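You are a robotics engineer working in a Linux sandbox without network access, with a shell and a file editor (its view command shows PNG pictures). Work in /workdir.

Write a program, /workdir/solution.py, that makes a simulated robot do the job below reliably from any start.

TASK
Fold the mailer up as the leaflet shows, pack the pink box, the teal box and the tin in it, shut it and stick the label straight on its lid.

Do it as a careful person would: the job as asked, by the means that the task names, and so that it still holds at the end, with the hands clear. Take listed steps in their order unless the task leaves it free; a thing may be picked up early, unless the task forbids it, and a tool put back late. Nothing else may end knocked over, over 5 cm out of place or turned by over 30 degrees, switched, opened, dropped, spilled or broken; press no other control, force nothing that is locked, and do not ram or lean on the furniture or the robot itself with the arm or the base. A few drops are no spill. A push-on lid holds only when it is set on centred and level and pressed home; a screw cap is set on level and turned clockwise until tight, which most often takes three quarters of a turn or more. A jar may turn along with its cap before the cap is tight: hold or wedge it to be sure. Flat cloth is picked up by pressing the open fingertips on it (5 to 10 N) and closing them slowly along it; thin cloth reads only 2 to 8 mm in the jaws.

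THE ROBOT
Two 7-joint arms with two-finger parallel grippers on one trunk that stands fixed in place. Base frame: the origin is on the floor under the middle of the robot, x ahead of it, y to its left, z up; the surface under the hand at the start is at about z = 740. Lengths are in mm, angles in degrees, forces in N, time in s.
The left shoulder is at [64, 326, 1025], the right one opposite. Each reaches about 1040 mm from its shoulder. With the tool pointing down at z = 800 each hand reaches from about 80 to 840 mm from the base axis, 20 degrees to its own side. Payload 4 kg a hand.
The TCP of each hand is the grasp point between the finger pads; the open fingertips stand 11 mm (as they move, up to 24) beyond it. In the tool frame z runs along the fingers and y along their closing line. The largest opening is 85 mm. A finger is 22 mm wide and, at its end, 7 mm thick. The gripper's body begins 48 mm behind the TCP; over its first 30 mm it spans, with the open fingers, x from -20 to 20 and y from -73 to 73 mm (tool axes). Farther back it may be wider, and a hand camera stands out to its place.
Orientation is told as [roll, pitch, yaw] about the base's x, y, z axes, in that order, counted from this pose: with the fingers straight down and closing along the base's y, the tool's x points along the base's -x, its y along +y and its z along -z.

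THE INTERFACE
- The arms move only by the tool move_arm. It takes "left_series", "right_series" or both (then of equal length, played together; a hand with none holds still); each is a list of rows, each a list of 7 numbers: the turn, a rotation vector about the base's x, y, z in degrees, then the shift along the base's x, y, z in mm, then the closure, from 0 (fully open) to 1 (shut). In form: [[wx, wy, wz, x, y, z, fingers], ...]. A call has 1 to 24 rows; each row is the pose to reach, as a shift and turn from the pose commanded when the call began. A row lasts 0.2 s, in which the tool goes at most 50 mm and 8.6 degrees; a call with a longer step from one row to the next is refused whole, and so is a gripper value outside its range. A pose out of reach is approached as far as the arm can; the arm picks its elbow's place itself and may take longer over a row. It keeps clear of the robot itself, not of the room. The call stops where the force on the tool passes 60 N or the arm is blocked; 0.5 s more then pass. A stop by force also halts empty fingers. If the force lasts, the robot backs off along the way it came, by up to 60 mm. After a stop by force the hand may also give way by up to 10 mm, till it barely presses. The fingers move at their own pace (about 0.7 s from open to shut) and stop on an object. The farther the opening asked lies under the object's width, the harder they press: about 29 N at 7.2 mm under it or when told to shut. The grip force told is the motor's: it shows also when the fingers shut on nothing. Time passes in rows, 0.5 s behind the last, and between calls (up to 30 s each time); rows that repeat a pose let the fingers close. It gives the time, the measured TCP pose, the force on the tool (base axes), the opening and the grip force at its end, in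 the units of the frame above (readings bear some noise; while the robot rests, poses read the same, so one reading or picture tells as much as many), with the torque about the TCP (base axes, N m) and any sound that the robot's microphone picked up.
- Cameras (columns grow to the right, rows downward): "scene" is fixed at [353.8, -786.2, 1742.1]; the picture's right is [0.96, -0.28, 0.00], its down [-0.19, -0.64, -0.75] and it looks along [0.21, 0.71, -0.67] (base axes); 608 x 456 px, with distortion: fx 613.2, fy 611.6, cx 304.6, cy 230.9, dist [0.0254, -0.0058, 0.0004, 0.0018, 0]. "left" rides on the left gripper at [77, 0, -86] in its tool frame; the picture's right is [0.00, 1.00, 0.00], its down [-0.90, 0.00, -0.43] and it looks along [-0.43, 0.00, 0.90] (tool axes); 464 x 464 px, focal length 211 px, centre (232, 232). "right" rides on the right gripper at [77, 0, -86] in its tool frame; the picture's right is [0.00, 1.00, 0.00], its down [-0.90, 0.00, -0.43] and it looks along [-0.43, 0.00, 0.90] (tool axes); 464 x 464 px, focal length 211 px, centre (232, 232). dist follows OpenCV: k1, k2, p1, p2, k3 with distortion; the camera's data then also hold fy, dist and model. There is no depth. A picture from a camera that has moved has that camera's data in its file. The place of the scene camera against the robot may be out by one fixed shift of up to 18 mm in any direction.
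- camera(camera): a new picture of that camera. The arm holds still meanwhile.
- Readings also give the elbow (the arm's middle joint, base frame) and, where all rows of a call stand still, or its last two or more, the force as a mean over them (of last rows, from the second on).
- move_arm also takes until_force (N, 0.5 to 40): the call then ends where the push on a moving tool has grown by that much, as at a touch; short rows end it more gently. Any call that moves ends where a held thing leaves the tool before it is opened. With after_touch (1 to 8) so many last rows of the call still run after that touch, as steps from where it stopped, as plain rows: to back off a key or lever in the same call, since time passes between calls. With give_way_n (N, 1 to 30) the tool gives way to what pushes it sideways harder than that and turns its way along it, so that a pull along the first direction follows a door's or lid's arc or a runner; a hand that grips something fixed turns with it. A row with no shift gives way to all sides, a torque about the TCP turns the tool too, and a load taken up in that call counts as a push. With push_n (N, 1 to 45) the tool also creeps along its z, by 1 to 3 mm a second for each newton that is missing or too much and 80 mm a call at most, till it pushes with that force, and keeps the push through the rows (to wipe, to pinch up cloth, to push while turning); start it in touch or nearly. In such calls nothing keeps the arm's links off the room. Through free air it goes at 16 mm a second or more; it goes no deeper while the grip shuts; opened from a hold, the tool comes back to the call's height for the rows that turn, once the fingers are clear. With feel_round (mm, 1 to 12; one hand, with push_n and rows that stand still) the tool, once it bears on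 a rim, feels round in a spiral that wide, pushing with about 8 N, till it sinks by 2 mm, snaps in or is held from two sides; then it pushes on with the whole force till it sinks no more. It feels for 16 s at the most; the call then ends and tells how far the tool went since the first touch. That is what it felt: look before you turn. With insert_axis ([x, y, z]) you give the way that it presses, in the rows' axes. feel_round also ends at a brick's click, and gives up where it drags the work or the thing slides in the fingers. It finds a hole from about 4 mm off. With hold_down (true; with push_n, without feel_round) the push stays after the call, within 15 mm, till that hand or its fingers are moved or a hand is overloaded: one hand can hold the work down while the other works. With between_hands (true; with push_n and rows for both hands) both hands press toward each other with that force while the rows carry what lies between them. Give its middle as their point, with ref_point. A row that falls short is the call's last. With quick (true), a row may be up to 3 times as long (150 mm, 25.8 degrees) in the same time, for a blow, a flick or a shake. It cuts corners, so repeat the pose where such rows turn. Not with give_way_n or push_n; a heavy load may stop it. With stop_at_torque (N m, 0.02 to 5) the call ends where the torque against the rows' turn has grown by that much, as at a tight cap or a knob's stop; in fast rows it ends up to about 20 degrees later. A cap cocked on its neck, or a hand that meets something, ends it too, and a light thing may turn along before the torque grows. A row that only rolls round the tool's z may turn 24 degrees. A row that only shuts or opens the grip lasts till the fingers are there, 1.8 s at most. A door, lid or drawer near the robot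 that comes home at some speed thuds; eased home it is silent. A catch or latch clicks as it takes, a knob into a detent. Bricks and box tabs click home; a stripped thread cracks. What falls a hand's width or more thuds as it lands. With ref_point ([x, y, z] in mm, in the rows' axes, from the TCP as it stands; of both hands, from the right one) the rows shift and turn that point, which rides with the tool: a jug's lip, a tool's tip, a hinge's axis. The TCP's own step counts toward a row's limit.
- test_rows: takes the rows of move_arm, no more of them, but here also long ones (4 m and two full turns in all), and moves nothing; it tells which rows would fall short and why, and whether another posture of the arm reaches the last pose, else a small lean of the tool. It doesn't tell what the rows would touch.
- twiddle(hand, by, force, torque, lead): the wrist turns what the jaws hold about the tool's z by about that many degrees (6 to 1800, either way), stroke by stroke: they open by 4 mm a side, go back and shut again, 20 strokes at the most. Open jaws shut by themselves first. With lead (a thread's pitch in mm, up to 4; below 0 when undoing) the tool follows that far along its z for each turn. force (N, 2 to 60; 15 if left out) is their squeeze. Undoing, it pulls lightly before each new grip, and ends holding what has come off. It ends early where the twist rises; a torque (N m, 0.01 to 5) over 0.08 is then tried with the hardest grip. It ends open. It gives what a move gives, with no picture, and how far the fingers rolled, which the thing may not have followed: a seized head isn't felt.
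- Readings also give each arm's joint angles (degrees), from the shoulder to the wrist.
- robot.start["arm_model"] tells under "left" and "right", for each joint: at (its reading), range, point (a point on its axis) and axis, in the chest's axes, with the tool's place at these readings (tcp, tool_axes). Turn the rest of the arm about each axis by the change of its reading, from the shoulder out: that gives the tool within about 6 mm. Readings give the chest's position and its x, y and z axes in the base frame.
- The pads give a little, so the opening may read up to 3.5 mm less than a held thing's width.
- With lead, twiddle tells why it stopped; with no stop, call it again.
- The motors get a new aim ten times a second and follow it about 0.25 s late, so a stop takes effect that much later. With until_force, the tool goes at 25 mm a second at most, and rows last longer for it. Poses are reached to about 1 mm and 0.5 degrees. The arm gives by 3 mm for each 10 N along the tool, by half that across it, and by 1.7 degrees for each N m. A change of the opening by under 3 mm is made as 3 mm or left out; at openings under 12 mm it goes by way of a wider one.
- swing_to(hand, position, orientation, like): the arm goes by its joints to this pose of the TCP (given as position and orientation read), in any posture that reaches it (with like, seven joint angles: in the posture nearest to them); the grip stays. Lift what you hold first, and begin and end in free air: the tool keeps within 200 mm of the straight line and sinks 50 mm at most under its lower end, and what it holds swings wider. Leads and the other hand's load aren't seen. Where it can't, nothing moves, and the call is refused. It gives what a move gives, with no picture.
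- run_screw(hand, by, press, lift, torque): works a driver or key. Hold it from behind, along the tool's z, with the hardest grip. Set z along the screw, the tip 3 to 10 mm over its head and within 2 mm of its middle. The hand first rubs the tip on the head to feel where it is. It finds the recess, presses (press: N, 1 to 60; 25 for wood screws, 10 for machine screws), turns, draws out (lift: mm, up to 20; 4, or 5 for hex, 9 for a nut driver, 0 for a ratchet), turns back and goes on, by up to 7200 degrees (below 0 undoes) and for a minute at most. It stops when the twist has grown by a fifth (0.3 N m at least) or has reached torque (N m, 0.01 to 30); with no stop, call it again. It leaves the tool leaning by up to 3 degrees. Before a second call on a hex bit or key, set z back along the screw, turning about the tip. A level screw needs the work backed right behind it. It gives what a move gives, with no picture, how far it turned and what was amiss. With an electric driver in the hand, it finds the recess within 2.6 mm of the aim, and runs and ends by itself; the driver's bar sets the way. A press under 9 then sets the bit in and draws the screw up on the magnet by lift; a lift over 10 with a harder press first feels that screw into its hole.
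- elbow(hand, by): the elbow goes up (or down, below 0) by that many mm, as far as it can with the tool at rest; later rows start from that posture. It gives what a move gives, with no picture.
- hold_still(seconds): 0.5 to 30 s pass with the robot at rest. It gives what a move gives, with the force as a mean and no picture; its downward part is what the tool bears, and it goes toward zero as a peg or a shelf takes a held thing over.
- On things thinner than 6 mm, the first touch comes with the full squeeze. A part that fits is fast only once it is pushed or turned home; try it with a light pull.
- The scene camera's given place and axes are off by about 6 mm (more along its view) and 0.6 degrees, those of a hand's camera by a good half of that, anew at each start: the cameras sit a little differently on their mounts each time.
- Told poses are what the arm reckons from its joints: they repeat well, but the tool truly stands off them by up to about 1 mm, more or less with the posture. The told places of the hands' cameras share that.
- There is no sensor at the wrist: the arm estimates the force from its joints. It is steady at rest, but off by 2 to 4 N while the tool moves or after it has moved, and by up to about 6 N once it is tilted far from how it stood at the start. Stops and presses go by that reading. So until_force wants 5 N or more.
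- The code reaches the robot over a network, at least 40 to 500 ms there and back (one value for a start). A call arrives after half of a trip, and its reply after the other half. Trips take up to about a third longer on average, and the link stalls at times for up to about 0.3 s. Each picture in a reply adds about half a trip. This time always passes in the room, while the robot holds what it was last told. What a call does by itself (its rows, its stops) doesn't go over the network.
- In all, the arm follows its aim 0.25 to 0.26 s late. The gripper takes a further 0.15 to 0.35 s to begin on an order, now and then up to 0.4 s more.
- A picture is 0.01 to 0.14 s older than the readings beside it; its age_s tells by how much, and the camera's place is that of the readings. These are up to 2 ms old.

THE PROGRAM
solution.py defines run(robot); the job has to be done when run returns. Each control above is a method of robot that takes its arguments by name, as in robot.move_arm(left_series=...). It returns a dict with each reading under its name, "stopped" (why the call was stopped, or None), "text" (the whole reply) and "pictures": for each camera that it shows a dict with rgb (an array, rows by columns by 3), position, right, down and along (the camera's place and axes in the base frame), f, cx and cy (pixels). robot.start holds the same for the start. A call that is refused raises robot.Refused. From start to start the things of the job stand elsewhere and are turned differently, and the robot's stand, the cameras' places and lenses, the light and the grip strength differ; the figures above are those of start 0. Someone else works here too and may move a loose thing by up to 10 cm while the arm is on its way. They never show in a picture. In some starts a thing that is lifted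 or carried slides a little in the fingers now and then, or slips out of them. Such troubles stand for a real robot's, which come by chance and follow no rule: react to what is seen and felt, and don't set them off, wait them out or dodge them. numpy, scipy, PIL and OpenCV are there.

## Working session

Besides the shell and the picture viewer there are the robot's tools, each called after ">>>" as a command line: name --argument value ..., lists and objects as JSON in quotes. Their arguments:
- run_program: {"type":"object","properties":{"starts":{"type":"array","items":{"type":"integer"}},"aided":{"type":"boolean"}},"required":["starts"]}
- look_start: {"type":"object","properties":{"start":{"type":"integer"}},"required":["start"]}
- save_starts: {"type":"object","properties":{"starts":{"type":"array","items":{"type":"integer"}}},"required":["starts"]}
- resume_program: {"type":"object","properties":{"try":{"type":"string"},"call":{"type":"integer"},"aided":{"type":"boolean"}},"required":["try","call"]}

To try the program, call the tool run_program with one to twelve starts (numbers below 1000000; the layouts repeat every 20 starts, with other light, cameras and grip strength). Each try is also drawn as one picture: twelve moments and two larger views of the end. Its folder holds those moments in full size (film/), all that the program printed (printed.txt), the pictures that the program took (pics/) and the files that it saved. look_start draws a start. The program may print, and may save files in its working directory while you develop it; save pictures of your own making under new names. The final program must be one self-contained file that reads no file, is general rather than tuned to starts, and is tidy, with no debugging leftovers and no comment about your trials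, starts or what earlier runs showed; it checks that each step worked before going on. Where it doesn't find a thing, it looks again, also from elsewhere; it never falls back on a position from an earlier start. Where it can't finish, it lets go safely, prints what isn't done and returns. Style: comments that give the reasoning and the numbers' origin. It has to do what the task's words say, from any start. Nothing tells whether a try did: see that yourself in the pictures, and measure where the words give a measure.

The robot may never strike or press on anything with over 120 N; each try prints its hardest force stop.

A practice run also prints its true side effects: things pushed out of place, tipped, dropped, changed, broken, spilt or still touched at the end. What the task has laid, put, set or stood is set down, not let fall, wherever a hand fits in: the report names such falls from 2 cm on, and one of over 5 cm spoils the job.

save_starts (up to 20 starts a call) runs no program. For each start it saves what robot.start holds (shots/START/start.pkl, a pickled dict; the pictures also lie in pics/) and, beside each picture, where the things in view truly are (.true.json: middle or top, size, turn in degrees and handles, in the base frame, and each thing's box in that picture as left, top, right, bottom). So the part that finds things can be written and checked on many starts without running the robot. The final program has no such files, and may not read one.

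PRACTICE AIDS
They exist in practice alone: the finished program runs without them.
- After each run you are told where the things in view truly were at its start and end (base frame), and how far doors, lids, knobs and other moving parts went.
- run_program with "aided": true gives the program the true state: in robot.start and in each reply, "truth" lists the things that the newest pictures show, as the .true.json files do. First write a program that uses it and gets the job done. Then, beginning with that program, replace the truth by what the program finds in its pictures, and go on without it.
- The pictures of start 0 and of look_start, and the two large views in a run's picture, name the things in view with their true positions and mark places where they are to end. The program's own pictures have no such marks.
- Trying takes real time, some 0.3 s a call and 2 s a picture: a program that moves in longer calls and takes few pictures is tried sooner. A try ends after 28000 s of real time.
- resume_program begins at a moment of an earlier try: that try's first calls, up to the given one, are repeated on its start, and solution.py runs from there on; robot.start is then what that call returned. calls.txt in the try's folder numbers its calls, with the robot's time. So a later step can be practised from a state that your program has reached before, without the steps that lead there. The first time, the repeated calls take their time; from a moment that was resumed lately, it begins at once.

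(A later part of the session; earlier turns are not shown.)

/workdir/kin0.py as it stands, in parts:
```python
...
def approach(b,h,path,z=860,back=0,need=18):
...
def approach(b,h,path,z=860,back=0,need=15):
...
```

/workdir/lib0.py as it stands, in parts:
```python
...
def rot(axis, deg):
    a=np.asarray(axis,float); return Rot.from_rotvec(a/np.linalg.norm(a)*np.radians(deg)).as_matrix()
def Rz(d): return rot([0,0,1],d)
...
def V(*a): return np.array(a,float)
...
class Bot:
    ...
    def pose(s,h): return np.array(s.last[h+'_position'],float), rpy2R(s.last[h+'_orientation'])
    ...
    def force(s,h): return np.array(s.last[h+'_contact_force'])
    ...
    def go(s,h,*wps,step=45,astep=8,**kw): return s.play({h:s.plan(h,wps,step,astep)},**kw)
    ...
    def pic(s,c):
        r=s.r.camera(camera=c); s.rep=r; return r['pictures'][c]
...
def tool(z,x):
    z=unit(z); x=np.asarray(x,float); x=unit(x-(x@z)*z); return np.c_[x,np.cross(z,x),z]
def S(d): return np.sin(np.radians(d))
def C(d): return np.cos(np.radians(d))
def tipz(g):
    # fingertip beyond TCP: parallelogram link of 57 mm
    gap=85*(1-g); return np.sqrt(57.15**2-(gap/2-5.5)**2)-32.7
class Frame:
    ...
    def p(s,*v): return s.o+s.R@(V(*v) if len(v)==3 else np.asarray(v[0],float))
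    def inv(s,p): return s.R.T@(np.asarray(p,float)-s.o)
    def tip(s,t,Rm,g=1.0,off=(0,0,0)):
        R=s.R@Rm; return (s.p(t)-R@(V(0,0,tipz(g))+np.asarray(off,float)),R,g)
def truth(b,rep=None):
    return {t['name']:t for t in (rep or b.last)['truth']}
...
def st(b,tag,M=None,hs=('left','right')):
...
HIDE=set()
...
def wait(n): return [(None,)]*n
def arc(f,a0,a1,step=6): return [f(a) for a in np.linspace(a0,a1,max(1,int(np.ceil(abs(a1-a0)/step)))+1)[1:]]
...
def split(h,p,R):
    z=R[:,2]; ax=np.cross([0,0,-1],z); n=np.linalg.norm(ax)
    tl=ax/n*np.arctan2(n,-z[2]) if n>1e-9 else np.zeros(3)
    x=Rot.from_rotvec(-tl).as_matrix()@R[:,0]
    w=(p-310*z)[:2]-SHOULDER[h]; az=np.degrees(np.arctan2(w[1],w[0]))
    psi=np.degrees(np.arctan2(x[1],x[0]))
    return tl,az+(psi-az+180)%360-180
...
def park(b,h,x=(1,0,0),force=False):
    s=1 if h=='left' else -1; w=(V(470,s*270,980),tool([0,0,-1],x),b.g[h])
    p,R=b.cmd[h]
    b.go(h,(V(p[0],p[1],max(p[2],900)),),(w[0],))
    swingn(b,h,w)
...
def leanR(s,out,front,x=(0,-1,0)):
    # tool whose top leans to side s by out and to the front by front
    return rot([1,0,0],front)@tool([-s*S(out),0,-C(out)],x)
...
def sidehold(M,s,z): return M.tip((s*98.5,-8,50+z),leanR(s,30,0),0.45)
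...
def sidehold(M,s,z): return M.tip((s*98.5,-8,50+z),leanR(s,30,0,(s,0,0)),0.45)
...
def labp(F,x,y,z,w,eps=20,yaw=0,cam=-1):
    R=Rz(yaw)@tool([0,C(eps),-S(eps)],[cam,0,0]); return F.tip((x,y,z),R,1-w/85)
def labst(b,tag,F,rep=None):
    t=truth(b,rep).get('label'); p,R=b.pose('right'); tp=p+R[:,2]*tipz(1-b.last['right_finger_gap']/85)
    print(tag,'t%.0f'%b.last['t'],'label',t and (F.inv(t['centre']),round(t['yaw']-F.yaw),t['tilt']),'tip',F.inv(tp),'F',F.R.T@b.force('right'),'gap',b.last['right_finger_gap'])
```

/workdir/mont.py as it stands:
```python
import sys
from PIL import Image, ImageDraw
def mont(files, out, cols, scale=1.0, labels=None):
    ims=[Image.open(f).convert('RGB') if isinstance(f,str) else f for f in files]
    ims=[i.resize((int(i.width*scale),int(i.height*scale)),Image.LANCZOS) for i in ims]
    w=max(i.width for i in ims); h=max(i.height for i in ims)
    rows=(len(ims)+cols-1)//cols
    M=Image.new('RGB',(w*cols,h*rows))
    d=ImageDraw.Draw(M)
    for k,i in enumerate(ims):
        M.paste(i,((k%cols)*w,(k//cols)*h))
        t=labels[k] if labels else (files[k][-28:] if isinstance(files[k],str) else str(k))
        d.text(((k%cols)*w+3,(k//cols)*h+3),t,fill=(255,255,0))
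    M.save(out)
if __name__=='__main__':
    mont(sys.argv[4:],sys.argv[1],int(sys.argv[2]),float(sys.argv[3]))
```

View /workdir/v/m.png

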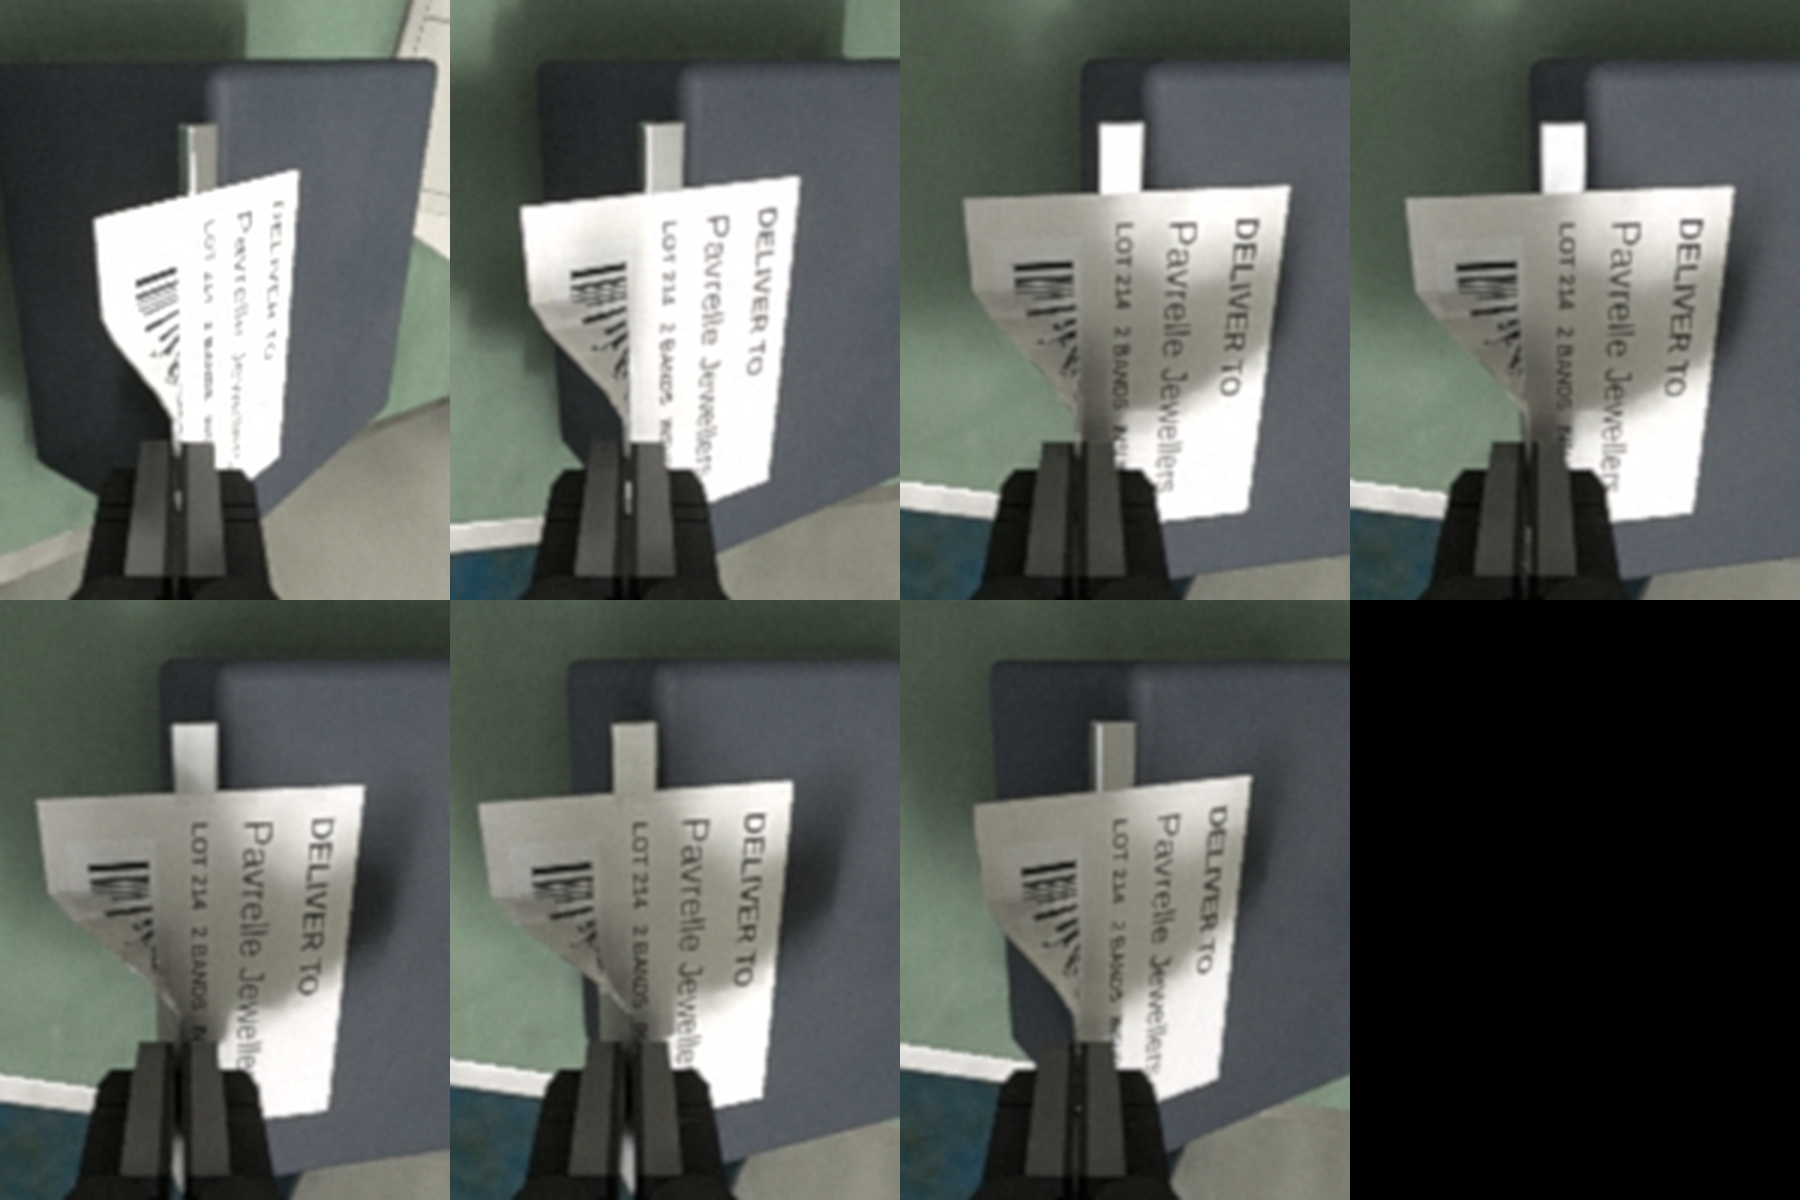

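```bash
cd /workdir && cat > exp/e38.py <<'E'
def run(robot):
    b=Bot(robot); M=Frame([610,-2,740],-88); L=Frame([673,-331,740],-74)
    X=15; h='right'; b.g[h]=1.0
    P=lambda a,d=12,y0=-10:labp(L,X,y0-d*C(a),75.5+d*S(a),0,a)
    b.go(h,P(20),P(12)); labst(b,'p12',L)
    for k in (3,6,8,10,12,14,17,20,25,32,45):
        b.go(h,labp(L,X,-21.7-k,78-0.2*k,0,12),step=3); labst(b,'k%d'%k,L)
        if k in (12,20,45): b.pic(h)
        if np.linalg.norm(b.force(h))>36: return
E
cat lib0.py kin0.py exp/e38.py > solution.py
```

```text
(no output)
```

>>> resume_program --try "046_start18" --call 238 --aided true

```text
start 18: the program ran to its end; ended at 704 s after 15 calls; force stops 0; side effects: rp label is still touched; picture: runs/048_start18/film.png
truly, at the start (base frame, mm): mailer middle [630.0, -2.0, 741.0], turned -86.0 degrees; pink box middle [584.0, 373.0, 752.0], turned -131.0 degrees; mailer inside top [634.0, -2.0, 743.0], turned -86.0 degrees; teal box middle [775.0, 326.0, 752.0], turned -16.0 degrees; tin middle [676.0, 306.0, 750.0], turned -158.0 degrees; label middle [673.0, -331.0, 816.0], turned -74.0 degrees; mailer right front ear middle [565.0, -118.0, 741.0], turned to -0.0 degrees (shut 90.0, open 0.0); mailer left inner wall middle [618.0, 170.0, 741.0], turned to 0.0 degrees (shut 90.0, open 0.0); mailer left front ear middle [550.0, 103.0, 741.0], turned to -0.0 degrees (shut 90.0, open 0.0); mailer left wall top middle [620.0, 143.0, 741.0], turned to 0.0 degrees (shut 90.0, open 0.0); mailer front wall middle [556.0, -7.0, 741.0], turned to 0.0 degrees (shut 90.0, open 0.0); mailer left outer wall middle [622.0, 115.0, 741.0], turned to -0.0 degrees (shut 90.0, open 0.0); mailer right outer wall middle [638.0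, -120.0, 741.0], turned to -0.0 degrees (shut 90.0, open 0.0); mailer right wall top middle [640.0, -148.0, 741.0], turned to 0.0 degrees (shut 90.0, open 0.0); mailer right inner wall middle [642.0, -175.0, 741.0], turned to 0.0 degrees (shut 90.0, open 0.0); mailer left back ear middle [695.0, 114.0, 741.0], turned to 0.0 degrees (shut 90.0, open 0.0)
truly, at the end (base frame, mm): label middle [646.0, -341.0, 813.0], turned -81.0 degrees; label feeder middle [698.0, -333.0, 777.0], turned -81.0 degrees; mailer left wall top middle [607.0, 88.0, 790.0], turned to 93.5 degrees (shut 90.0, open 0.0); mailer left lid wing middle [608.0, 78.0, 771.0], turned to 97.3 degrees (shut 90.0, open 0.0); mailer left outer wall middle [607.0, 91.0, 766.0], turned to 89.4 degrees (shut 90.0, open 0.0); mailer left inner wall middle [607.0, 84.0, 766.0], turned to 85.6 degrees (shut 90.0, open 0.0); mailer lid middle [611.0, -2.0, 789.0], turned to 91.1 degrees (shut 90.0, open 0.0); mailer front wall middle [560.0, -4.0, 766.0], turned to 89.3 degrees (shut 90.0, open 0.0); mailer back wall middle [659.0, -1.0, 766.0], turned to 91.2 degrees (shut 90.0, open 0.0); mailer right wall top middle [613.0, -92.0, 791.0], turned to 89.8 degrees (shut 90.0, open 0.0); mailer right inner wall middle [613.0, -89.0, 767.0], turned to 89.3 degrees (shut 90.0, open 0.0); leaflet middle [999.0, -77.0, 873.0], turned -97.0 degrees
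truly, parts that move: mailer right front ear turns from 90 (shut) to 0 (open) degrees: -0 at the start, -0 to -0 on the way, -0 at the end; mailer left inner wall turns from 90 (shut) to 0 (open) degrees: 0 at the start, 0 to 85.6 on the way, 85.6 at the end; mailer left front ear turns from 90 (shut) to 0 (open) degrees: -0 at the start, -0 to -0 on the way, -0 at the end; mailer left wall top turns from 90 (shut) to 0 (open) degrees: 0 at the start, 0 to 93.5 on the way, 93.5 at the end; mailer front wall turns from 90 (shut) to 0 (open) degrees: 0 at the start, 0 to 89.3 on the way, 89.3 at the end; mailer left outer wall turns from 90 (shut) to 0 (open) degrees: -0 at the start, -0 to 89.4 on the way, 89.4 at the end; mailer right outer wall turns from 90 (shut) to 0 (open) degrees: -0 at the start, -0 to -0 on the way, -0 at the end; mailer right wall top turns from 90 (shut) to 0 (open) degrees: 0 at the start, 0 to 89.8 on the way, 89.8 at the end
p12 t691 label (array([ 0.,  0., 77.]), 0, 0) tip [ 14.6 -21.7  77.7] F [-1.2  7.   6.5] gap 0.8
k3 t692 label (array([ 0.,  0., 77.]), 0, 0) tip [ 14.6 -21.8  77.3] F [-1.6 13.2  5.8] gap 0.8
k6 t693 label (array([ 0.,  0., 77.]), 0, 0) tip [ 14.5 -21.9  77.3] F [ 0.6 20.1  4.6] gap 0.8
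k8 t694 label (array([ 0.,  0., 77.]), 0, 0) tip [ 14.5 -22.5  76.9] F [ 0.5 22.9  4.6] gap 0.8
k10 t695 label (array([ 0.4, -2.2, 76. ]), 0, 2) tip [ 14.4 -24.4  76.4] F [ 1.9 23.1  3.4] gap 0.8
k12 t696 label (array([ 0.1, -3.2, 76. ]), 0, 3) tip [ 14.5 -25.9  76.2] F [ 2.1 24.   3.5] gap 0.8
k14 t697 label (array([ 0.5, -5.4, 75. ]), 0, 4) tip [ 14.3 -28.2  75.5] F [ 1.5 23.4  3.9] gap 0.8
k17 t698 label (array([ 0.4, -9.5, 75. ]), 0, 7) tip [ 14.1 -31.9  75.2] F [ 1.1 23.1  2.5] gap 0.8
k20 t699 label (array([  1.1, -10.7,  76. ]), -2, 0) tip [ 13.7 -34.   75. ] F [ 0.3 22.5  4.9] gap 1.2
k25 t700 label (array([  0.9, -14.8,  75. ]), -4, 0) tip [ 12.6 -39.7  74. ] F [-1.1 21.6  5.4] gap 1.6
k32 t702 label (array([  0.8, -19. ,  74. ]), -6, 0) tip [ 11.7 -46.8  72.7] F [-0.5 22.1  5.3] gap 1.2
k45 t703 label (array([  2.2, -28.7,  73. ]), -7, 0) tip [ 12.9 -59.   70.1] F [-1.5 23.5  5.1] gap 0.4
```

```bash
cd /workdir && cat > exp/e39.py <<'E'
def run(robot):
    b=Bot(robot); M=Frame([610,-2,740],-88); L=Frame([673,-331,740],-74)
    b.go('left',sidehold(M,-1,5),sidehold(M,-1,120))
    X=15; h='right'; Y=-22
    approach(b,h,[labp(L,X,-60,85,22),labp(L,X,Y,75.5,22),labp(L,X,-80,130,0)],z=900)
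    b.go(h,labp(L,X,-45,77,22),labp(L,X,Y,78,22),step=8); labst(b,'at',L)
    b.go(h,labp(L,X,Y,81,12),*wait(2)); labst(b,'12',L)
    b.go(h,labp(L,X,Y,81.5,0),*wait(4)); labst(b,'shut',L)
    for d in (2,4,6,9,13,20,30):
        b.go(h,labp(L,X,Y,81.5+d,0),step=3); labst(b,'up%d'%d,L)
        if d in (6,13,30): b.pic(h)
        if np.linalg.norm(b.force(h))>20: return
E
cat lib0.py kin0.py exp/e39.py > solution.py
```

```text
(no output)
```

>>> resume_program --try "043_start18" --call 231 --aided true

```text
start 18: the program ran to its end; ended at 697 s after 15 calls; force stops 0; side effects: rp label is still touched; picture: runs/049_start18/film.png
truly, at the start (base frame, mm): mailer middle [630.0, -2.0, 741.0], turned -86.0 degrees; pink box middle [584.0, 373.0, 752.0], turned -131.0 degrees; mailer inside top [634.0, -2.0, 743.0], turned -86.0 degrees; teal box middle [775.0, 326.0, 752.0], turned -16.0 degrees; tin middle [676.0, 306.0, 750.0], turned -158.0 degrees; label middle [673.0, -331.0, 816.0], turned -74.0 degrees; mailer right front ear middle [565.0, -118.0, 741.0], turned to -0.0 degrees (shut 90.0, open 0.0); mailer left inner wall middle [618.0, 170.0, 741.0], turned to 0.0 degrees (shut 90.0, open 0.0); mailer left front ear middle [550.0, 103.0, 741.0], turned to -0.0 degrees (shut 90.0, open 0.0); mailer left wall top middle [620.0, 143.0, 741.0], turned to 0.0 degrees (shut 90.0, open 0.0); mailer front wall middle [556.0, -7.0, 741.0], turned to 0.0 degrees (shut 90.0, open 0.0); mailer left outer wall middle [622.0, 115.0, 741.0], turned to -0.0 degrees (shut 90.0, open 0.0); mailer right outer wall middle [638.0, -120.0, 741.0], turned to -0.0 degrees (shut 90.0, open 0.0); mailer right wall top middle [640.0, -148.0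, 741.0], turned to 0.0 degrees (shut 90.0, open 0.0); mailer right inner wall middle [642.0, -175.0, 741.0], turned to 0.0 degrees (shut 90.0, open 0.0); mailer left back ear middle [695.0, 114.0, 741.0], turned to 0.0 degrees (shut 90.0, open 0.0)
truly, at the end (base frame, mm): label middle [672.0, -330.0, 826.0], turned -74.0 degrees; label feeder middle [722.0, -317.0, 779.0], turned -74.0 degrees; mailer left wall top middle [607.0, 88.0, 790.0], turned to 93.5 degrees (shut 90.0, open 0.0); mailer left lid wing middle [608.0, 78.0, 771.0], turned to 97.3 degrees (shut 90.0, open 0.0); mailer left outer wall middle [607.0, 91.0, 766.0], turned to 89.4 degrees (shut 90.0, open 0.0); mailer lid middle [611.0, -2.0, 789.0], turned to 91.1 degrees (shut 90.0, open 0.0); mailer front wall middle [560.0, -4.0, 766.0], turned to 89.3 degrees (shut 90.0, open 0.0); mailer back wall middle [659.0, -1.0, 766.0], turned to 91.2 degrees (shut 90.0, open 0.0); mailer right wall top middle [613.0, -92.0, 791.0], turned to 89.8 degrees (shut 90.0, open 0.0); mailer right inner wall middle [613.0, -89.0, 767.0], turned to 89.3 degrees (shut 90.0, open 0.0); leaflet middle [999.0, -77.0, 873.0], turned -97.0 degrees
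truly, parts that move: mailer right front ear turns from 90 (shut) to 0 (open) degrees: -0 at the start, -0 to -0 on the way, -0 at the end; mailer left inner wall turns from 90 (shut) to 0 (open) degrees: 0 at the start, 0 to 85.6 on the way, 85.6 at the end; mailer left front ear turns from 90 (shut) to 0 (open) degrees: -0 at the start, -0 to -0 on the way, -0 at the end; mailer left wall top turns from 90 (shut) to 0 (open) degrees: 0 at the start, 0 to 93.5 on the way, 93.5 at the end; mailer front wall turns from 90 (shut) to 0 (open) degrees: 0 at the start, 0 to 89.3 on the way, 89.3 at the end; mailer left outer wall turns from 90 (shut) to 0 (open) degrees: -0 at the start, -0 to 89.5 on the way, 89.4 at the end; mailer right outer wall turns from 90 (shut) to 0 (open) degrees: -0 at the start, -0 to 89.4 on the way, 89.4 at the end; mailer right wall top turns from 90 (shut) to 0 (open) degrees: 0 at the start, 0 to 89.8 on the way, 89.8 at the end
  reposture right 4 -> 2 [ -49.   86. -101.  124.  -35.  -65. -162.]
at t687 label (array([ 0.,  0., 76.]), 0, 0) tip [ 15.5 -22.   78.2] F [1.1 5.6 1.3] gap 22.4
12 t688 label (array([ 0.,  0., 77.]), 0, 0) tip [ 15.6 -21.6  81.1] F [0.3 6.4 0.9] gap 12.4
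shut t691 label (array([ 0.,  0., 80.]), 0, 0) tip [ 15.6 -21.7  81.2] F [-0.2  7.4  0.4] gap 0.8
up2 t692 label (array([ 0.,  0., 81.]), 0, 0) tip [ 15.7 -20.9  83. ] F [-0.7  7.6 -5.3] gap 1.2
up4 t693 label (array([ 0.,  0., 81.]), 0, 0) tip [ 15.6 -20.6  83.8] F [-1.   9.7 -6.9] gap 1.6
up6 t694 label (array([ 0.,  0., 82.]), 0, 0) tip [ 15.9 -20.1  84.7] F [-0.6  9.4 -8.7] gap 1.6
up9 t695 label (array([ 0.,  0., 82.]), 0, 0) tip [ 15.6 -19.3  86.1] F [  0.1  11.9 -11.5] gap 2.0
up13 t696 label (array([-0.3, -1. , 83. ]), 1, 0) tip [ 15.7 -19.6  89.1] F [ -0.   13.7 -12.4] gap 2.0
up20 t697 label (array([-1.2, -0.7, 87. ]), 0, 1) tip [ 15.2 -19.3  94.6] F [ -0.7  14.3 -14.7] gap 0.8
```

```bash
cd /workdir && cat > exp/e40.py <<'E'
def run(robot):
    b=Bot(robot); M=Frame([610,-2,740],-88); L=Frame([673,-331,740],-74)
    b.go('left',sidehold(M,-1,5),sidehold(M,-1,120))
    X=33; h='right'; Y=-21
    approach(b,h,[labp(L,X,-60,85,22),labp(L,X,Y,75.5,22),labp(L,X,-80,130,0)],z=900)
    b.go(h,labp(L,X,-45,77,22),labp(L,X,Y,78,22),step=8)
    b.go(h,labp(L,X,Y,80,0),*wait(4)); labst(b,'shut',L)
    P=lambda a,d=12,y0=-10:labp(L,X,y0-d*C(a),75.5+d*S(a),0,a)
    b.go(h,*arc(P,20,60,5)); labst(b,'60',L)
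    for d in (2,4,7,10):
        b.go(h,P(60,12+d),step=3); labst(b,'up%d'%d,L)
    b.pic(h); b.go(h,P(60))
    H=lambda z:L.tip((-52,8,75+8+z),leanR(-1,50,0,(-1,0,0)),1)
    approach(b,'left',[H(25),H(-10)],z=900); b.go('left',H(5),H(-12),*wait(2),step=5); st(b,'hold',L,['left'])
    for d in (4,8,12,16,20,24,28,34,42,52,64):
        b.go(h,labp(L,X,-16,86+d,0,60),step=3); labst(b,'up%d'%d,L)
        if d in (16,28,42,64): b.pic(h)
        if np.linalg.norm(b.force(h))>45: return
E
cat lib0.py kin0.py exp/e40.py > solution.py; python3 fake.py | grep FAKE
```

```text
(no output)
```

>>> resume_program --try "043_start18" --call 231 --aided true

```text
start 18: the program ran to its end; ended at 716 s after 30 calls; force stops 0; side effects: rp label feed is still touched; rp label is still touched; picture: runs/050_start18/film.png
truly, at the start (base frame, mm): mailer middle [630.0, -2.0, 741.0], turned -86.0 degrees; pink box middle [584.0, 373.0, 752.0], turned -131.0 degrees; mailer inside top [634.0, -2.0, 743.0], turned -86.0 degrees; teal box middle [775.0, 326.0, 752.0], turned -16.0 degrees; tin middle [676.0, 306.0, 750.0], turned -158.0 degrees; label middle [673.0, -331.0, 816.0], turned -74.0 degrees; mailer right front ear middle [565.0, -118.0, 741.0], turned to -0.0 degrees (shut 90.0, open 0.0); mailer left inner wall middle [618.0, 170.0, 741.0], turned to 0.0 degrees (shut 90.0, open 0.0); mailer left front ear middle [550.0, 103.0, 741.0], turned to -0.0 degrees (shut 90.0, open 0.0); mailer left wall top middle [620.0, 143.0, 741.0], turned to 0.0 degrees (shut 90.0, open 0.0); mailer front wall middle [556.0, -7.0, 741.0], turned to 0.0 degrees (shut 90.0, open 0.0); mailer left outer wall middle [622.0, 115.0, 741.0], turned to -0.0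 degrees (shut 90.0, open 0.0); mailer right outer wall middle [638.0, -120.0, 741.0], turned to -0.0 degrees (shut 90.0, open 0.0); mailer right wall top middle [640.0, -148.0, 741.0], turned to 0.0 degrees (shut 90.0, open 0.0); mailer right inner wall middle [642.0, -175.0, 741.0], turned to 0.0 degrees (shut 90.0, open 0.0); mailer left back ear middle [695.0, 114.0, 741.0], turned to 0.0 degrees (shut 90.0, open 0.0)
truly, at the end (base frame, mm): label middle [670.0, -335.0, 864.0], turned -75.0 degrees; label feeder middle [724.0, -316.0, 777.0], turned -74.0 degrees; mailer right wall top middle [613.0, -92.0, 791.0], turned to 89.8 degrees (shut 90.0, open 0.0); mailer right inner wall middle [613.0, -89.0, 767.0], turned to 89.3 degrees (shut 90.0, open 0.0); mailer lid middle [611.0, -2.0, 789.0], turned to 91.1 degrees (shut 90.0, open 0.0); mailer back wall middle [659.0, -1.0, 766.0], turned to 91.2 degrees (shut 90.0, open 0.0); mailer front wall middle [560.0, -4.0, 766.0], turned to 89.3 degrees (shut 90.0, open 0.0); mailer left lid wing middle [608.0, 78.0, 771.0], turned to 97.3 degrees (shut 90.0, open 0.0); mailer left wall top middle [607.0, 88.0, 790.0], turned to 93.5 degrees (shut 90.0, open 0.0); mailer left outer wall middle [607.0, 91.0, 766.0], turned to 89.4 degrees (shut 90.0, open 0.0); leaflet middle [999.0, -77.0, 873.0], turned -97.0 degrees
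truly, parts that move: mailer right front ear turns from 90 (shut) to 0 (open) degrees: -0 at the start, -0 to -0 on the way, -0 at the end; mailer left inner wall turns from 90 (shut) to 0 (open) degrees: 0 at the start, 0 to 85.6 on the way, 85.6 at the end; mailer left front ear turns from 90 (shut) to 0 (open) degrees: -0 at the start, -0 to -0 on the way, -0 at the end; mailer left wall top turns from 90 (shut) to 0 (open) degrees: 0 at the start, 0 to 93.5 on the way, 93.5 at the end; mailer front wall turns from 90 (shut) to 0 (open) degrees: 0 at the start, 0 to 89.3 on the way, 89.3 at the end; mailer left outer wall turns from 90 (shut) to 0 (open) degrees: -0 at the start, -0 to 89.5 on the way, 89.4 at the end; mailer right outer wall turns from 90 (shut) to 0 (open) degrees: -0 at the start, -0 to 89.4 on the way, 89.4 at the end; mailer right wall top turns from 90 (shut) to 0 (open) degrees: 0 at the start, 0 to 89.8 on the way, 89.8 at the end
  reposture right 7 -> 4 [ -49.   86. -101.  124.  -35.  -65. -162.]
shut t689 label (array([ 0.,  0., 79.]), 0, 0) tip [ 33.3 -20.7  79.5] F [0.9 6.2 1. ] gap 0.4
60 t691 label (array([-1. ,  0.3, 84. ]), 0, 0) tip [ 32.7 -15.9  85.9] F [1.1 0.4 0.8] gap 0.4
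up2 t692 label (array([-1. ,  0.3, 84. ]), 0, 0) tip [ 32.8 -15.8  85.8] F [ 0.7  3.6 -1.7] gap 0.4
up4 t693 label (array([-1. ,  0.3, 84. ]), 0, 0) tip [ 32.8 -16.   85.9] F [ 0.8  6.9 -5. ] gap 0.4
up7 t694 label (array([-1. ,  0.3, 84. ]), 0, 0) tip [ 32.7 -16.7  86.3] F [ 1.   9.4 -8.2] gap 0.8
up10 t695 label (array([-1.1, -3.8, 88. ]), 0, 15) tip [ 32.8 -20.5  93.8] F [ 0.8  3.  -0.8] gap 0.4
hold t702 FW=89 BW=91 LID=91 lOW=89 lWT=94 lWG=97 rWT=90 rIW=89 |l [-51.6   6.   83.4] F[-5. -1. 14.]
up4 t703 label (array([-1. ,  0.3, 84. ]), 0, 0) tip [ 32.3 -16.   86.4] F [ 0.1  2.6 -6.7] gap 0.4
up8 t704 label (array([-1.9,  0.6, 85. ]), 0, 0) tip [ 31.1 -15.   88.4] F [ -0.8   3.7 -12.8] gap 1.2
up12 t705 label (array([-2.9,  0.8, 87. ]), 0, 0) tip [ 29.8 -14.6  91.3] F [ -1.8   5.5 -16.3] gap 2.0
up16 t707 label (array([ 1.4,  4.8, 91. ]), -5, 19) tip [ 33.1 -15.5 101.1] F [ 1.3  3.8 -0.4] gap 0.4
up20 t708 label (array([ 2.3,  4.5, 93. ]), -6, 25) tip [ 33.3 -15.8 105.1] F [ 1.2  3.  -0.2] gap 0.4
up24 t709 label (array([ 1.1,  3.8, 95. ]), -6, 31) tip [ 32.5 -15.9 109.5] F [ 0.8  2.3 -0.3] gap 0.4
up28 t710 label (array([ 2.1,  3.6, 97. ]), -6, 36) tip [ 32.7 -15.7 113.1] F [ 0.3  2.6 -0.5] gap 0.4
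up34 t711 label (array([  2.7,   2.3, 100. ]), -7, 46) tip [ 32.5 -16.3 119. ] F [-0.2  2.5 -0.5] gap 0.4
up42 t713 label (array([  2.9,  -0.8, 104. ]), -4, 57) tip [ 32.5 -16.5 127.2] F [0.6 1.9 0.1] gap 0.4
up52 t714 label (array([  3.3,  -3. , 112. ]), -1, 63) tip [ 32.8 -15.9 137.6] F [ 0.   1.9 -0.3] gap 0.4
up64 t716 label (array([  3.3,  -3. , 124. ]), -1, 63) tip [ 32.8 -15.7 149.2] F [ 1.1  2.5 -0.4] gap 0.4
```

```bash
cd /workdir && cat >> lib0.py <<'E'
def tilep(F,c,psi,a,w,d=12,cam=1,X=31,back=0,z0=75.5,dn=0,y0=-10):
    Ra=rot([1,0,0],-a); R=Ra@Rz(c*psi)@tool([0,1,0],[cam,0,0])
    return F.tip(V(c*X,y0,z0)+Ra@V(0,-d,dn)-R[:,2]*back,R,1-w/85)
def labst(b,tag,F,rep=None,h='right'):
    t=truth(b,rep).get('label'); p,R=b.pose(h); tp=p+R[:,2]*tipz(1-b.last[h+'_finger_gap']/85)
    print(tag,'label',t and (*F.inv(t['centre']).round(0).tolist(),round(t['yaw']-F.yaw),t['tilt']),'tip',F.inv(tp),'F',F.R.T@b.force(h),'gap',b.last[h+'_finger_gap'])
E
cat > exp/e41.py <<'E'
def run(robot):
    HIDE.update('lOW lWT lIW rOW rWT rIW lFE lBE rFE rBE'.split())
    b=Bot(robot); M=Frame([610,-2,740],-88); L=Frame([673,-331,740],-74)
    b.go('left',sidehold(M,-1,5),sidehold(M,-1,120)); park(b,'right',(1,0,0)); b.go('right',(V(450,-520,1050),))
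    h='left'; c=-1; psi=30; cam=-1
    P=lambda a,w=0,F=L,**k:tilep(F,c,psi,a,w,cam=cam,**k)
    T=Frame(M.p(19,1.5,0),M.yaw); Q=lambda a,z,w=0,**k:P(a,w,T,z0=53+z,**k)
    approach(b,h,[P(25,24,back=40),P(25),P(68),P(68,d=70),Q(30,50),Q(30,0)],z=930)
    b.go(h,P(25,24,dn=-2),step=8); b.pic(h); labst(b,'at',L,b.rep,h)
    b.go(h,P(25),*wait(4)); labst(b,'shut',L,h=h)
    b.go(h,*arc(P,25,68,5)); labst(b,'68',L,h=h); F0=b.force(h)
    for d in (3,5,6.5,8,9.5,11,14):
        b.go(h,P(68,d=12+d),step=3); labst(b,'up%s'%d,L,h=h)
        if d>3 and np.linalg.norm(b.force(h)-F0)<4: break
    else: return
    b.go(h,P(68,d=85),step=20); labst(b,'free',L,h=h)
    b.go(h,Q(68,90),Q(30,50)); b.pic(h); labst(b,'over',T,b.rep,h)
    o='right'; H=lambda z:T.tip((22,16,55+z),leanR(1,30,-5,(1,0,0)),1)
    approach(b,o,[H(90),H(-5)],z=930); b.pic(o); labst(b,'over',T,b.rep,h)
    dy=lambda z:40-np.sqrt(1600-z*z)
    b.go(h,Q(30,24,y0=-10+dy(20)),*[Q(30,z,y0=-10+dy(z)) for z in (20,16,12,8,5)],step=4); b.pic(o); labst(b,'down',T,b.rep,h)
    b.go(o,H(10)); b.go(o,H(-6),*wait(3),step=4); st(b,'press',T)
    b.go(h,Q(30,5,10,dn=5),*wait(4)); b.pic(h); labst(b,'open',T,b.rep,h)
    for k in (3,6,10,16,40): b.go(h,Q(30,5,10,dn=5,back=k),step=3); labst(b,'back%d'%k,T,h=h)
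    b.pic(h); b.go(h,Q(30,40,10,back=120)); b.go(o,H(90)); b.pic(o); labst(b,'end',T,b.rep,h); st(b,'',M,[])
E
cat lib0.py kin0.py exp/e41.py > solution.py; python3 fake.py | grep -E 'FAKE|repos|Error'
```

```text
  reposture left 14 -> 11 [-50.  62. -80. 123. -28. -46. -24.]
FAKE out of reach left [480.  78. 902.] [-15.  85. -85. 145. -25. -99. -28.] 0.102
```

```bash
cd /workdir && sed -i 's/b.go(h,Q(30,40,10,back=120))/b.go(h,Q(45,60,10,back=40))/' exp/e41.py && cat lib0.py kin0.py exp/e41.py > solution.py; python3 fake.py | grep -E 'FAKE|repos|Error'
```

```text
  reposture left 14 -> 11 [-50.  62. -80. 123. -28. -46. -24.]
```

>>> resume_program --try "043_start18" --call 231 --aided true

```text
start 18: the program ran to its end; ended at 734 s after 33 calls; force stops 0; side effects: none; picture: runs/051_start18/film.png
truly, at the start (base frame, mm): mailer middle [630.0, -2.0, 741.0], turned -86.0 degrees; pink box middle [584.0, 373.0, 752.0], turned -131.0 degrees; mailer inside top [634.0, -2.0, 743.0], turned -86.0 degrees; teal box middle [775.0, 326.0, 752.0], turned -16.0 degrees; tin middle [676.0, 306.0, 750.0], turned -158.0 degrees; label middle [673.0, -331.0, 816.0], turned -74.0 degrees; mailer right front ear middle [565.0, -118.0, 741.0], turned to -0.0 degrees (shut 90.0, open 0.0); mailer left inner wall middle [618.0, 170.0, 741.0], turned to 0.0 degrees (shut 90.0, open 0.0); mailer left front ear middle [550.0, 103.0, 741.0], turned to -0.0 degrees (shut 90.0, open 0.0); mailer left wall top middle [620.0, 143.0, 741.0], turned to 0.0 degrees (shut 90.0, open 0.0); mailer front wall middle [556.0, -7.0, 741.0], turned to 0.0 degrees (shut 90.0, open 0.0); mailer left outer wall middle [622.0, 115.0, 741.0], turned to -0.0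 degrees (shut 90.0, open 0.0); mailer right outer wall middle [638.0, -120.0, 741.0], turned to -0.0 degrees (shut 90.0, open 0.0); mailer right wall top middle [640.0, -148.0, 741.0], turned to 0.0 degrees (shut 90.0, open 0.0); mailer right inner wall middle [642.0, -175.0, 741.0], turned to 0.0 degrees (shut 90.0, open 0.0); mailer left back ear middle [695.0, 114.0, 741.0], turned to 0.0 degrees (shut 90.0, open 0.0)
truly, at the end (base frame, mm): mailer middle [611.0, -2.0, 741.0], turned -88.0 degrees; label middle [614.0, -20.0, 790.0], turned -86.0 degrees; mailer right wall top middle [614.0, -92.0, 791.0], turned to 89.8 degrees (shut 90.0, open 0.0); mailer lid middle [611.0, -2.0, 788.0], turned to 91.5 degrees (shut 90.0, open 0.0); mailer left wall top middle [607.0, 88.0, 790.0], turned to 93.5 degrees (shut 90.0, open 0.0); mailer right lid wing middle [614.0, -82.0, 771.0], turned to 96.7 degrees (shut 90.0, open 0.0); mailer front wall middle [561.0, -4.0, 766.0], turned to 89.3 degrees (shut 90.0, open 0.0); mailer tuck flap middle [564.0, -4.0, 765.0], turned to 87.9 degrees (shut 90.0, open 0.0); mailer right inner wall middle [614.0, -88.0, 767.0], turned to 89.3 degrees (shut 90.0, open 0.0); mailer left front ear middle [579.0, 87.0, 765.0], turned to 89.4 degrees (shut 90.0, open 0.0); mailer left lid wing middle [608.0, 78.0, 771.0], turned to 97.3 degrees (shut 90.0, open 0.0); mailer right outer wall middle [614.0, -95.0, 766.0], turned to 89.4 degrees (shut 90.0, open 0.0); mailer left inner wall middle [607.0, 84.0, 766.0], turned to 85.7 degrees (shut 90.0, open 0.0); mailer back wall middle [659.0, 0.0, 766.0], turned to 91.2 degrees (shut 90.0, open 0.0); mailer left outer wall middle [607.0, 91.0, 766.0], turned to 89.4 degrees (shut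 90.0, open 0.0); label feeder middle [724.0, -316.0, 777.0], turned -74.0 degrees
truly, parts that move: mailer right front ear turns from 90 (shut) to 0 (open) degrees: -0 at the start, -0 to -0 on the way, -0 at the end; mailer left inner wall turns from 90 (shut) to 0 (open) degrees: 0 at the start, 0 to 85.7 on the way, 85.7 at the end; mailer left front ear turns from 90 (shut) to 0 (open) degrees: -0 at the start, -0 to 89.4 on the way, 89.4 at the end; mailer left wall top turns from 90 (shut) to 0 (open) degrees: 0 at the start, 0 to 93.5 on the way, 93.5 at the end; mailer front wall turns from 90 (shut) to 0 (open) degrees: 0 at the start, 0 to 89.3 on the way, 89.3 at the end; mailer left outer wall turns from 90 (shut) to 0 (open) degrees: -0 at the start, -0 to 89.5 on the way, 89.4 at the end; mailer right outer wall turns from 90 (shut) to 0 (open) degrees: -0 at the start, -0 to 89.4 on the way, 89.4 at the end; mailer right wall top turns from 90 (shut) to 0 (open) degrees: 0 at the start, 0 to 89.8 on the way, 89.8 at the end
swing right [-18.  22. -37.  96.  14.  66. -22.] [-17.  22. -35.  96.  14.  66. -22.]
  reposture left 14 -> 11 [-50.  62. -80. 123. -28. -46. -24.]
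at label (0.0, 0.0, 76.0, 0, 0) tip [-31.2 -21.5  78.2] F [1.4 3.1 1.1] gap 23.6
shut label (0.0, 1.0, 80.0, 0, 0) tip [-31.1 -20.5  80.9] F [0.1 2.8 0.3] gap 0.4
68 label (1.0, 4.0, 85.0, 0, 0) tip [-31.  -14.8  86.7] F [-1.   1.2  0.4] gap 0.4
up3 label (1.0, 4.0, 85.0, 0, 0) tip [-31.1 -14.6  86.9] F [ 1.9  2.7 -2. ] gap 0.4
up5 label (1.0, 3.0, 87.0, 1, 11) tip [-31.3 -15.6  90.8] F [0.7 4.1 1.1] gap 0.4
free label (0.0, -35.0, 133.0, -2, 71) tip [-31.2 -42.  154.4] F [ 0.2  3.9 -0.8] gap 0.4
over label (-1.0, -1.0, 94.0, -1, 35) tip [-32.  -18.7 108.5] F [0.4 6.3 1. ] gap 0.4
over label (-1.0, -2.0, 94.0, -1, 35) tip [-31.8 -19.  108.6] F [ 0.4  4.6 -0.8] gap 0.4
down label (-1.0, 3.0, 60.0, 2, 10) tip [-31.7 -19.   63.9] F [-0.4  3.8  0.9] gap 0.4
press t722 M[610, -2, 741],-88,0 FW=89 BW=91 LID=92 TK=88 lWG=97 rWG=97 |l [-31.7 -18.8  64.3] F[0. 5. 0.] |r [20.8 16.2 56.2] F[ 0. -1. 11.]
open label (0.0, 3.0, 61.0, 2, 14) tip [-31.6 -16.6  68.3] F [ 0.4  5.1 -0.6] gap 10.0
back3 label (0.0, 2.0, 61.0, 2, 16) tip [-32.8 -19.4  69.8] F [-0.2  6.4  0.8] gap 10.0
back6 label (0.0, 2.0, 60.0, 2, 13) tip [-35.1 -22.   70.8] F [-1.5  5.5 -0.5] gap 10.0
back10 label (-1.0, 2.0, 53.0, 2, 6) tip [-37.1 -24.4  72.6] F [-0.3  3.7 -0.3] gap 10.0
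back16 label (-1.0, 2.0, 53.0, 2, 6) tip [-40.2 -28.9  75.5] F [-0.8  5.6  0.3] gap 10.0
back40 label (-1.0, 2.0, 53.0, 2, 6) tip [-52.1 -47.   85.2] F [-1.8  3.4 -0.4] gap 10.0
end label (-1.0, 2.0, 50.0, 2, 3) tip [-51.7 -42.1 145.2] F [-1.   2.5 -0.2] gap 10.0
 t734 M[611, -2, 741],-88,0 FW=89 BW=91 LID=92 TK=88 lWG=97 rWG=97
```

```bash
cd /workdir && ls runs/051_start18/pics/*.png | tail -8 && python3 mont.py v/m.png 4 1 $(ls runs/051_start18/pics/*.png | tail -7)
```

```text
runs/051_start18/pics/290_right.png
runs/051_start18/pics/299_left.png
runs/051_start18/pics/307_left.png
runs/051_start18/pics/309_right.png
runs/051_start18/pics/311_right.png
runs/051_start18/pics/315_left.png
runs/051_start18/pics/321_left.png
runs/051_start18/pics/324_right.png
```

View /workdir/v/m.png

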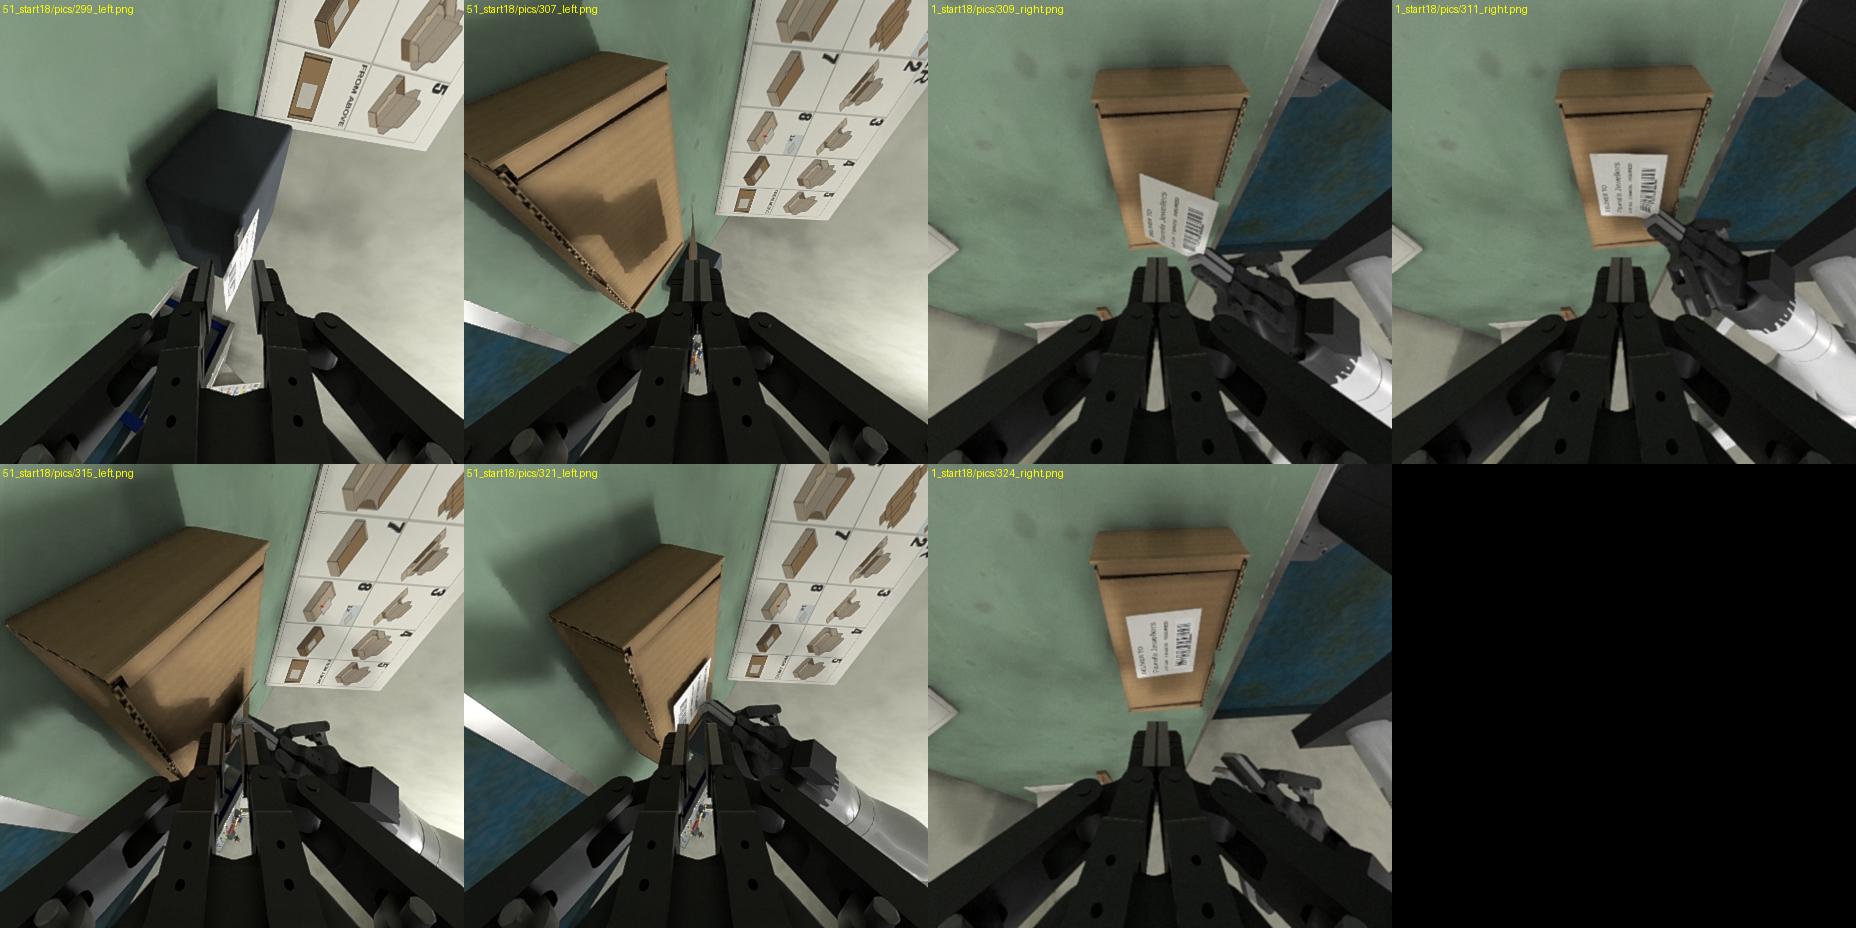

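```bash
cd /workdir && ls exp; grep -il drag exp/* runs/*/printed.txt; for r in 002 003 004; do echo "## $r"; head -12 runs/${r}_*/printed.txt | cut -c1-200; done; cat exp/e1.py 2>/dev/null | head -30
```

```text
e1.py
e10.py
e11.py
e12.py
e13.py
e14.py
e15.py
e16.py
e17.py
e18.py
e19.py
e2.py
e20.py
e21.py
e22.py
e23.py
e24.py
e25.py
e26.py
e27.py
e28.py
e29.py
e3.py
e30.py
e31.py
e32.py
e33.py
e34.py
e35.py
e36.py
e37.py
e38.py
e39.py
e4.py
e40.py
e41.py
e5.py
e6.py
e7.py
e8.py
e9.py
exp/e12.py
exp/e15.py
exp/e17.py
exp/e24.py
exp/e7.py
exp/e8.py
exp/e9.py
runs/012_start18/printed.txt
runs/013_start18/printed.txt
runs/014_start18/printed.txt
runs/021_start18/printed.txt
runs/023_start18/printed.txt
runs/032_start18/printed.txt
## 002
dict_keys(['stopped', 'text', 't', 'left_position', 'left_orientation', 'left_contact_force', 'left_ft_torque', 'left_finger_gap', 'left_grasp_force', 'left_joint angles', 'left_elbow', 'right_positio
t: 1.1
left_position: [458.5, 350.5, 1032.8]
left_orientation: [-0.2, -0.1, 0.0]
left_contact_force: [1.0, -1.1, -0.2]
left_ft_torque: [0.09, -0.12, 0.12]
left_finger_gap: 85.1
left_grasp_force: 0.0
left_joint angles: [124.9, -49.3, 77.4, 95.1, 48.0, 96.0, 133.0]
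left_elbow: [248.0, 582.0, 1303.8]
right_position: [452.2, -84.3, 1068.6]
right_orientation: [0.0, 0.1, -0.1]
## 003
a t 6.8 right p[ 805.3   27.7 1019.8] o[  0.3 -30.6   0. ] F[-1.9  0.3  0.1] gap 85.1 j[ 31.  69.  -8.   2.  23.  83. 151.]
a t 9.5 right p[ 805.5  -92.5 1020.7] o[  0.4 -30.6  -0.1] F[-0.9  0.2  0.6] gap 85.1 j[ 18.  50. -10.  43.  21.  60. 151.]
a t 12.3 right p[ 805.6 -212.  1019.4] o[  0.3 -30.6   0. ] F[-1.5 -0.1 -0.1] gap 85.1 j[  5.  44. -13.  55.  19.  53. 160.]
a t 14.3 right p[ 763.3 -212.1  945.9] o[  0.4 -30.8  -0.1] F[-2.9  0.7  0.6] gap 85.1 j[  6.  41. -11.  74.  23.  36. 153.]
a t 17.1 right p[764.4 -93.5 945.9] o[  0.3 -30.6   0. ] F[-1.1  1.   0.5] gap 85.1 j[ 19.  46.  -8.  64.  25.  44. 142.]
a t 19.3 right p[763.6  27.4 945.1] o[  0.3 -30.5   0. ] F[-1.7  1.1  0.2] gap 85.1 j[ 31.  55.  -5.  46.  25.  56. 137.]
## 004
a t 6.9 right p[ 956.1 -191.3  950.8] o[ -0.1 -62.    0.3] F[-0.9  1.4  1. ] gap 85.1 j[ 24.  61.  29.  60. 117.  -5.  37.]
a t 9.1 right p[954.9 -69.7 948.6] o[  0.  -61.9  -0.2] F[0.  0.1 1.3] gap 85.1 j[ 41.  73.  62.  47. 122. -20.  -1.]
a t 12.0 right p[899.6 -71.4 851.5] o[  0.  -61.9  -0.2] F[-1.6  0.3  1. ] gap 85.1 j[ 40.  69.  34.  66. 121.   6.  19.]
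a t 14.2 right p[ 901.8 -185.8  852. ] o[  1.9 -63.   -2.3] F[3.3 7.4 0.1] gap 85.1 j[ 19.  62.   9.  76. 152.  20.  12.]
a t 24.2 left p[896.   75.9 966.4] o[  0.2 -62.1  -0.1] F[-1.3  1.2  1.7] gap 85.1 j[175. -80.  95.  66. 138.  65. 104.]
a t 25.9 left p[896.   76.1 960.2] o[  0.2 -62.1  -0.1] F[-0.3  0.6  0.7] gap 85.1 j[175. -80.  95.  67. 138.  64. 104.]
def run(robot):
    b=Bot(robot)
    print(robot.start.keys())
    t=time.time()
    r=b.go('left',(V(459,350,1033),))
    print(r['text']); print(r.keys(), r['pictures'].keys(), time.time()-t)
    # top views of blank
    for k,(p,o) in enumerate([(V(600,66,930),[0,0,0]),(V(600,66,850),[0,0,-26]),(V(560,-50,830),[0,0,-26]),(V(640,-170,920),[0,0,-24])]):
        b.go('right',(p,rpy2R(o))); b.show('v%d'%k); b.pic('right')
    b.pic('scene')
    for k,(p,o) in enumerate([(V(600,-100,1000),[0,-40,0]),(V(700,-100,1000),[0,-60,0]),(V(700,50,1000),[0,-60,0]),(V(700,50,900),[0,-60,0]),(V(700,-50,900),[0,-60,0])]):
        b.go('right',(p,rpy2R(o))); b.show('w%d'%k); b.pic('right')
    print(b.rep['text'], b.rep.keys())
    b.pic('scene')
    print(time.time()-t)
```

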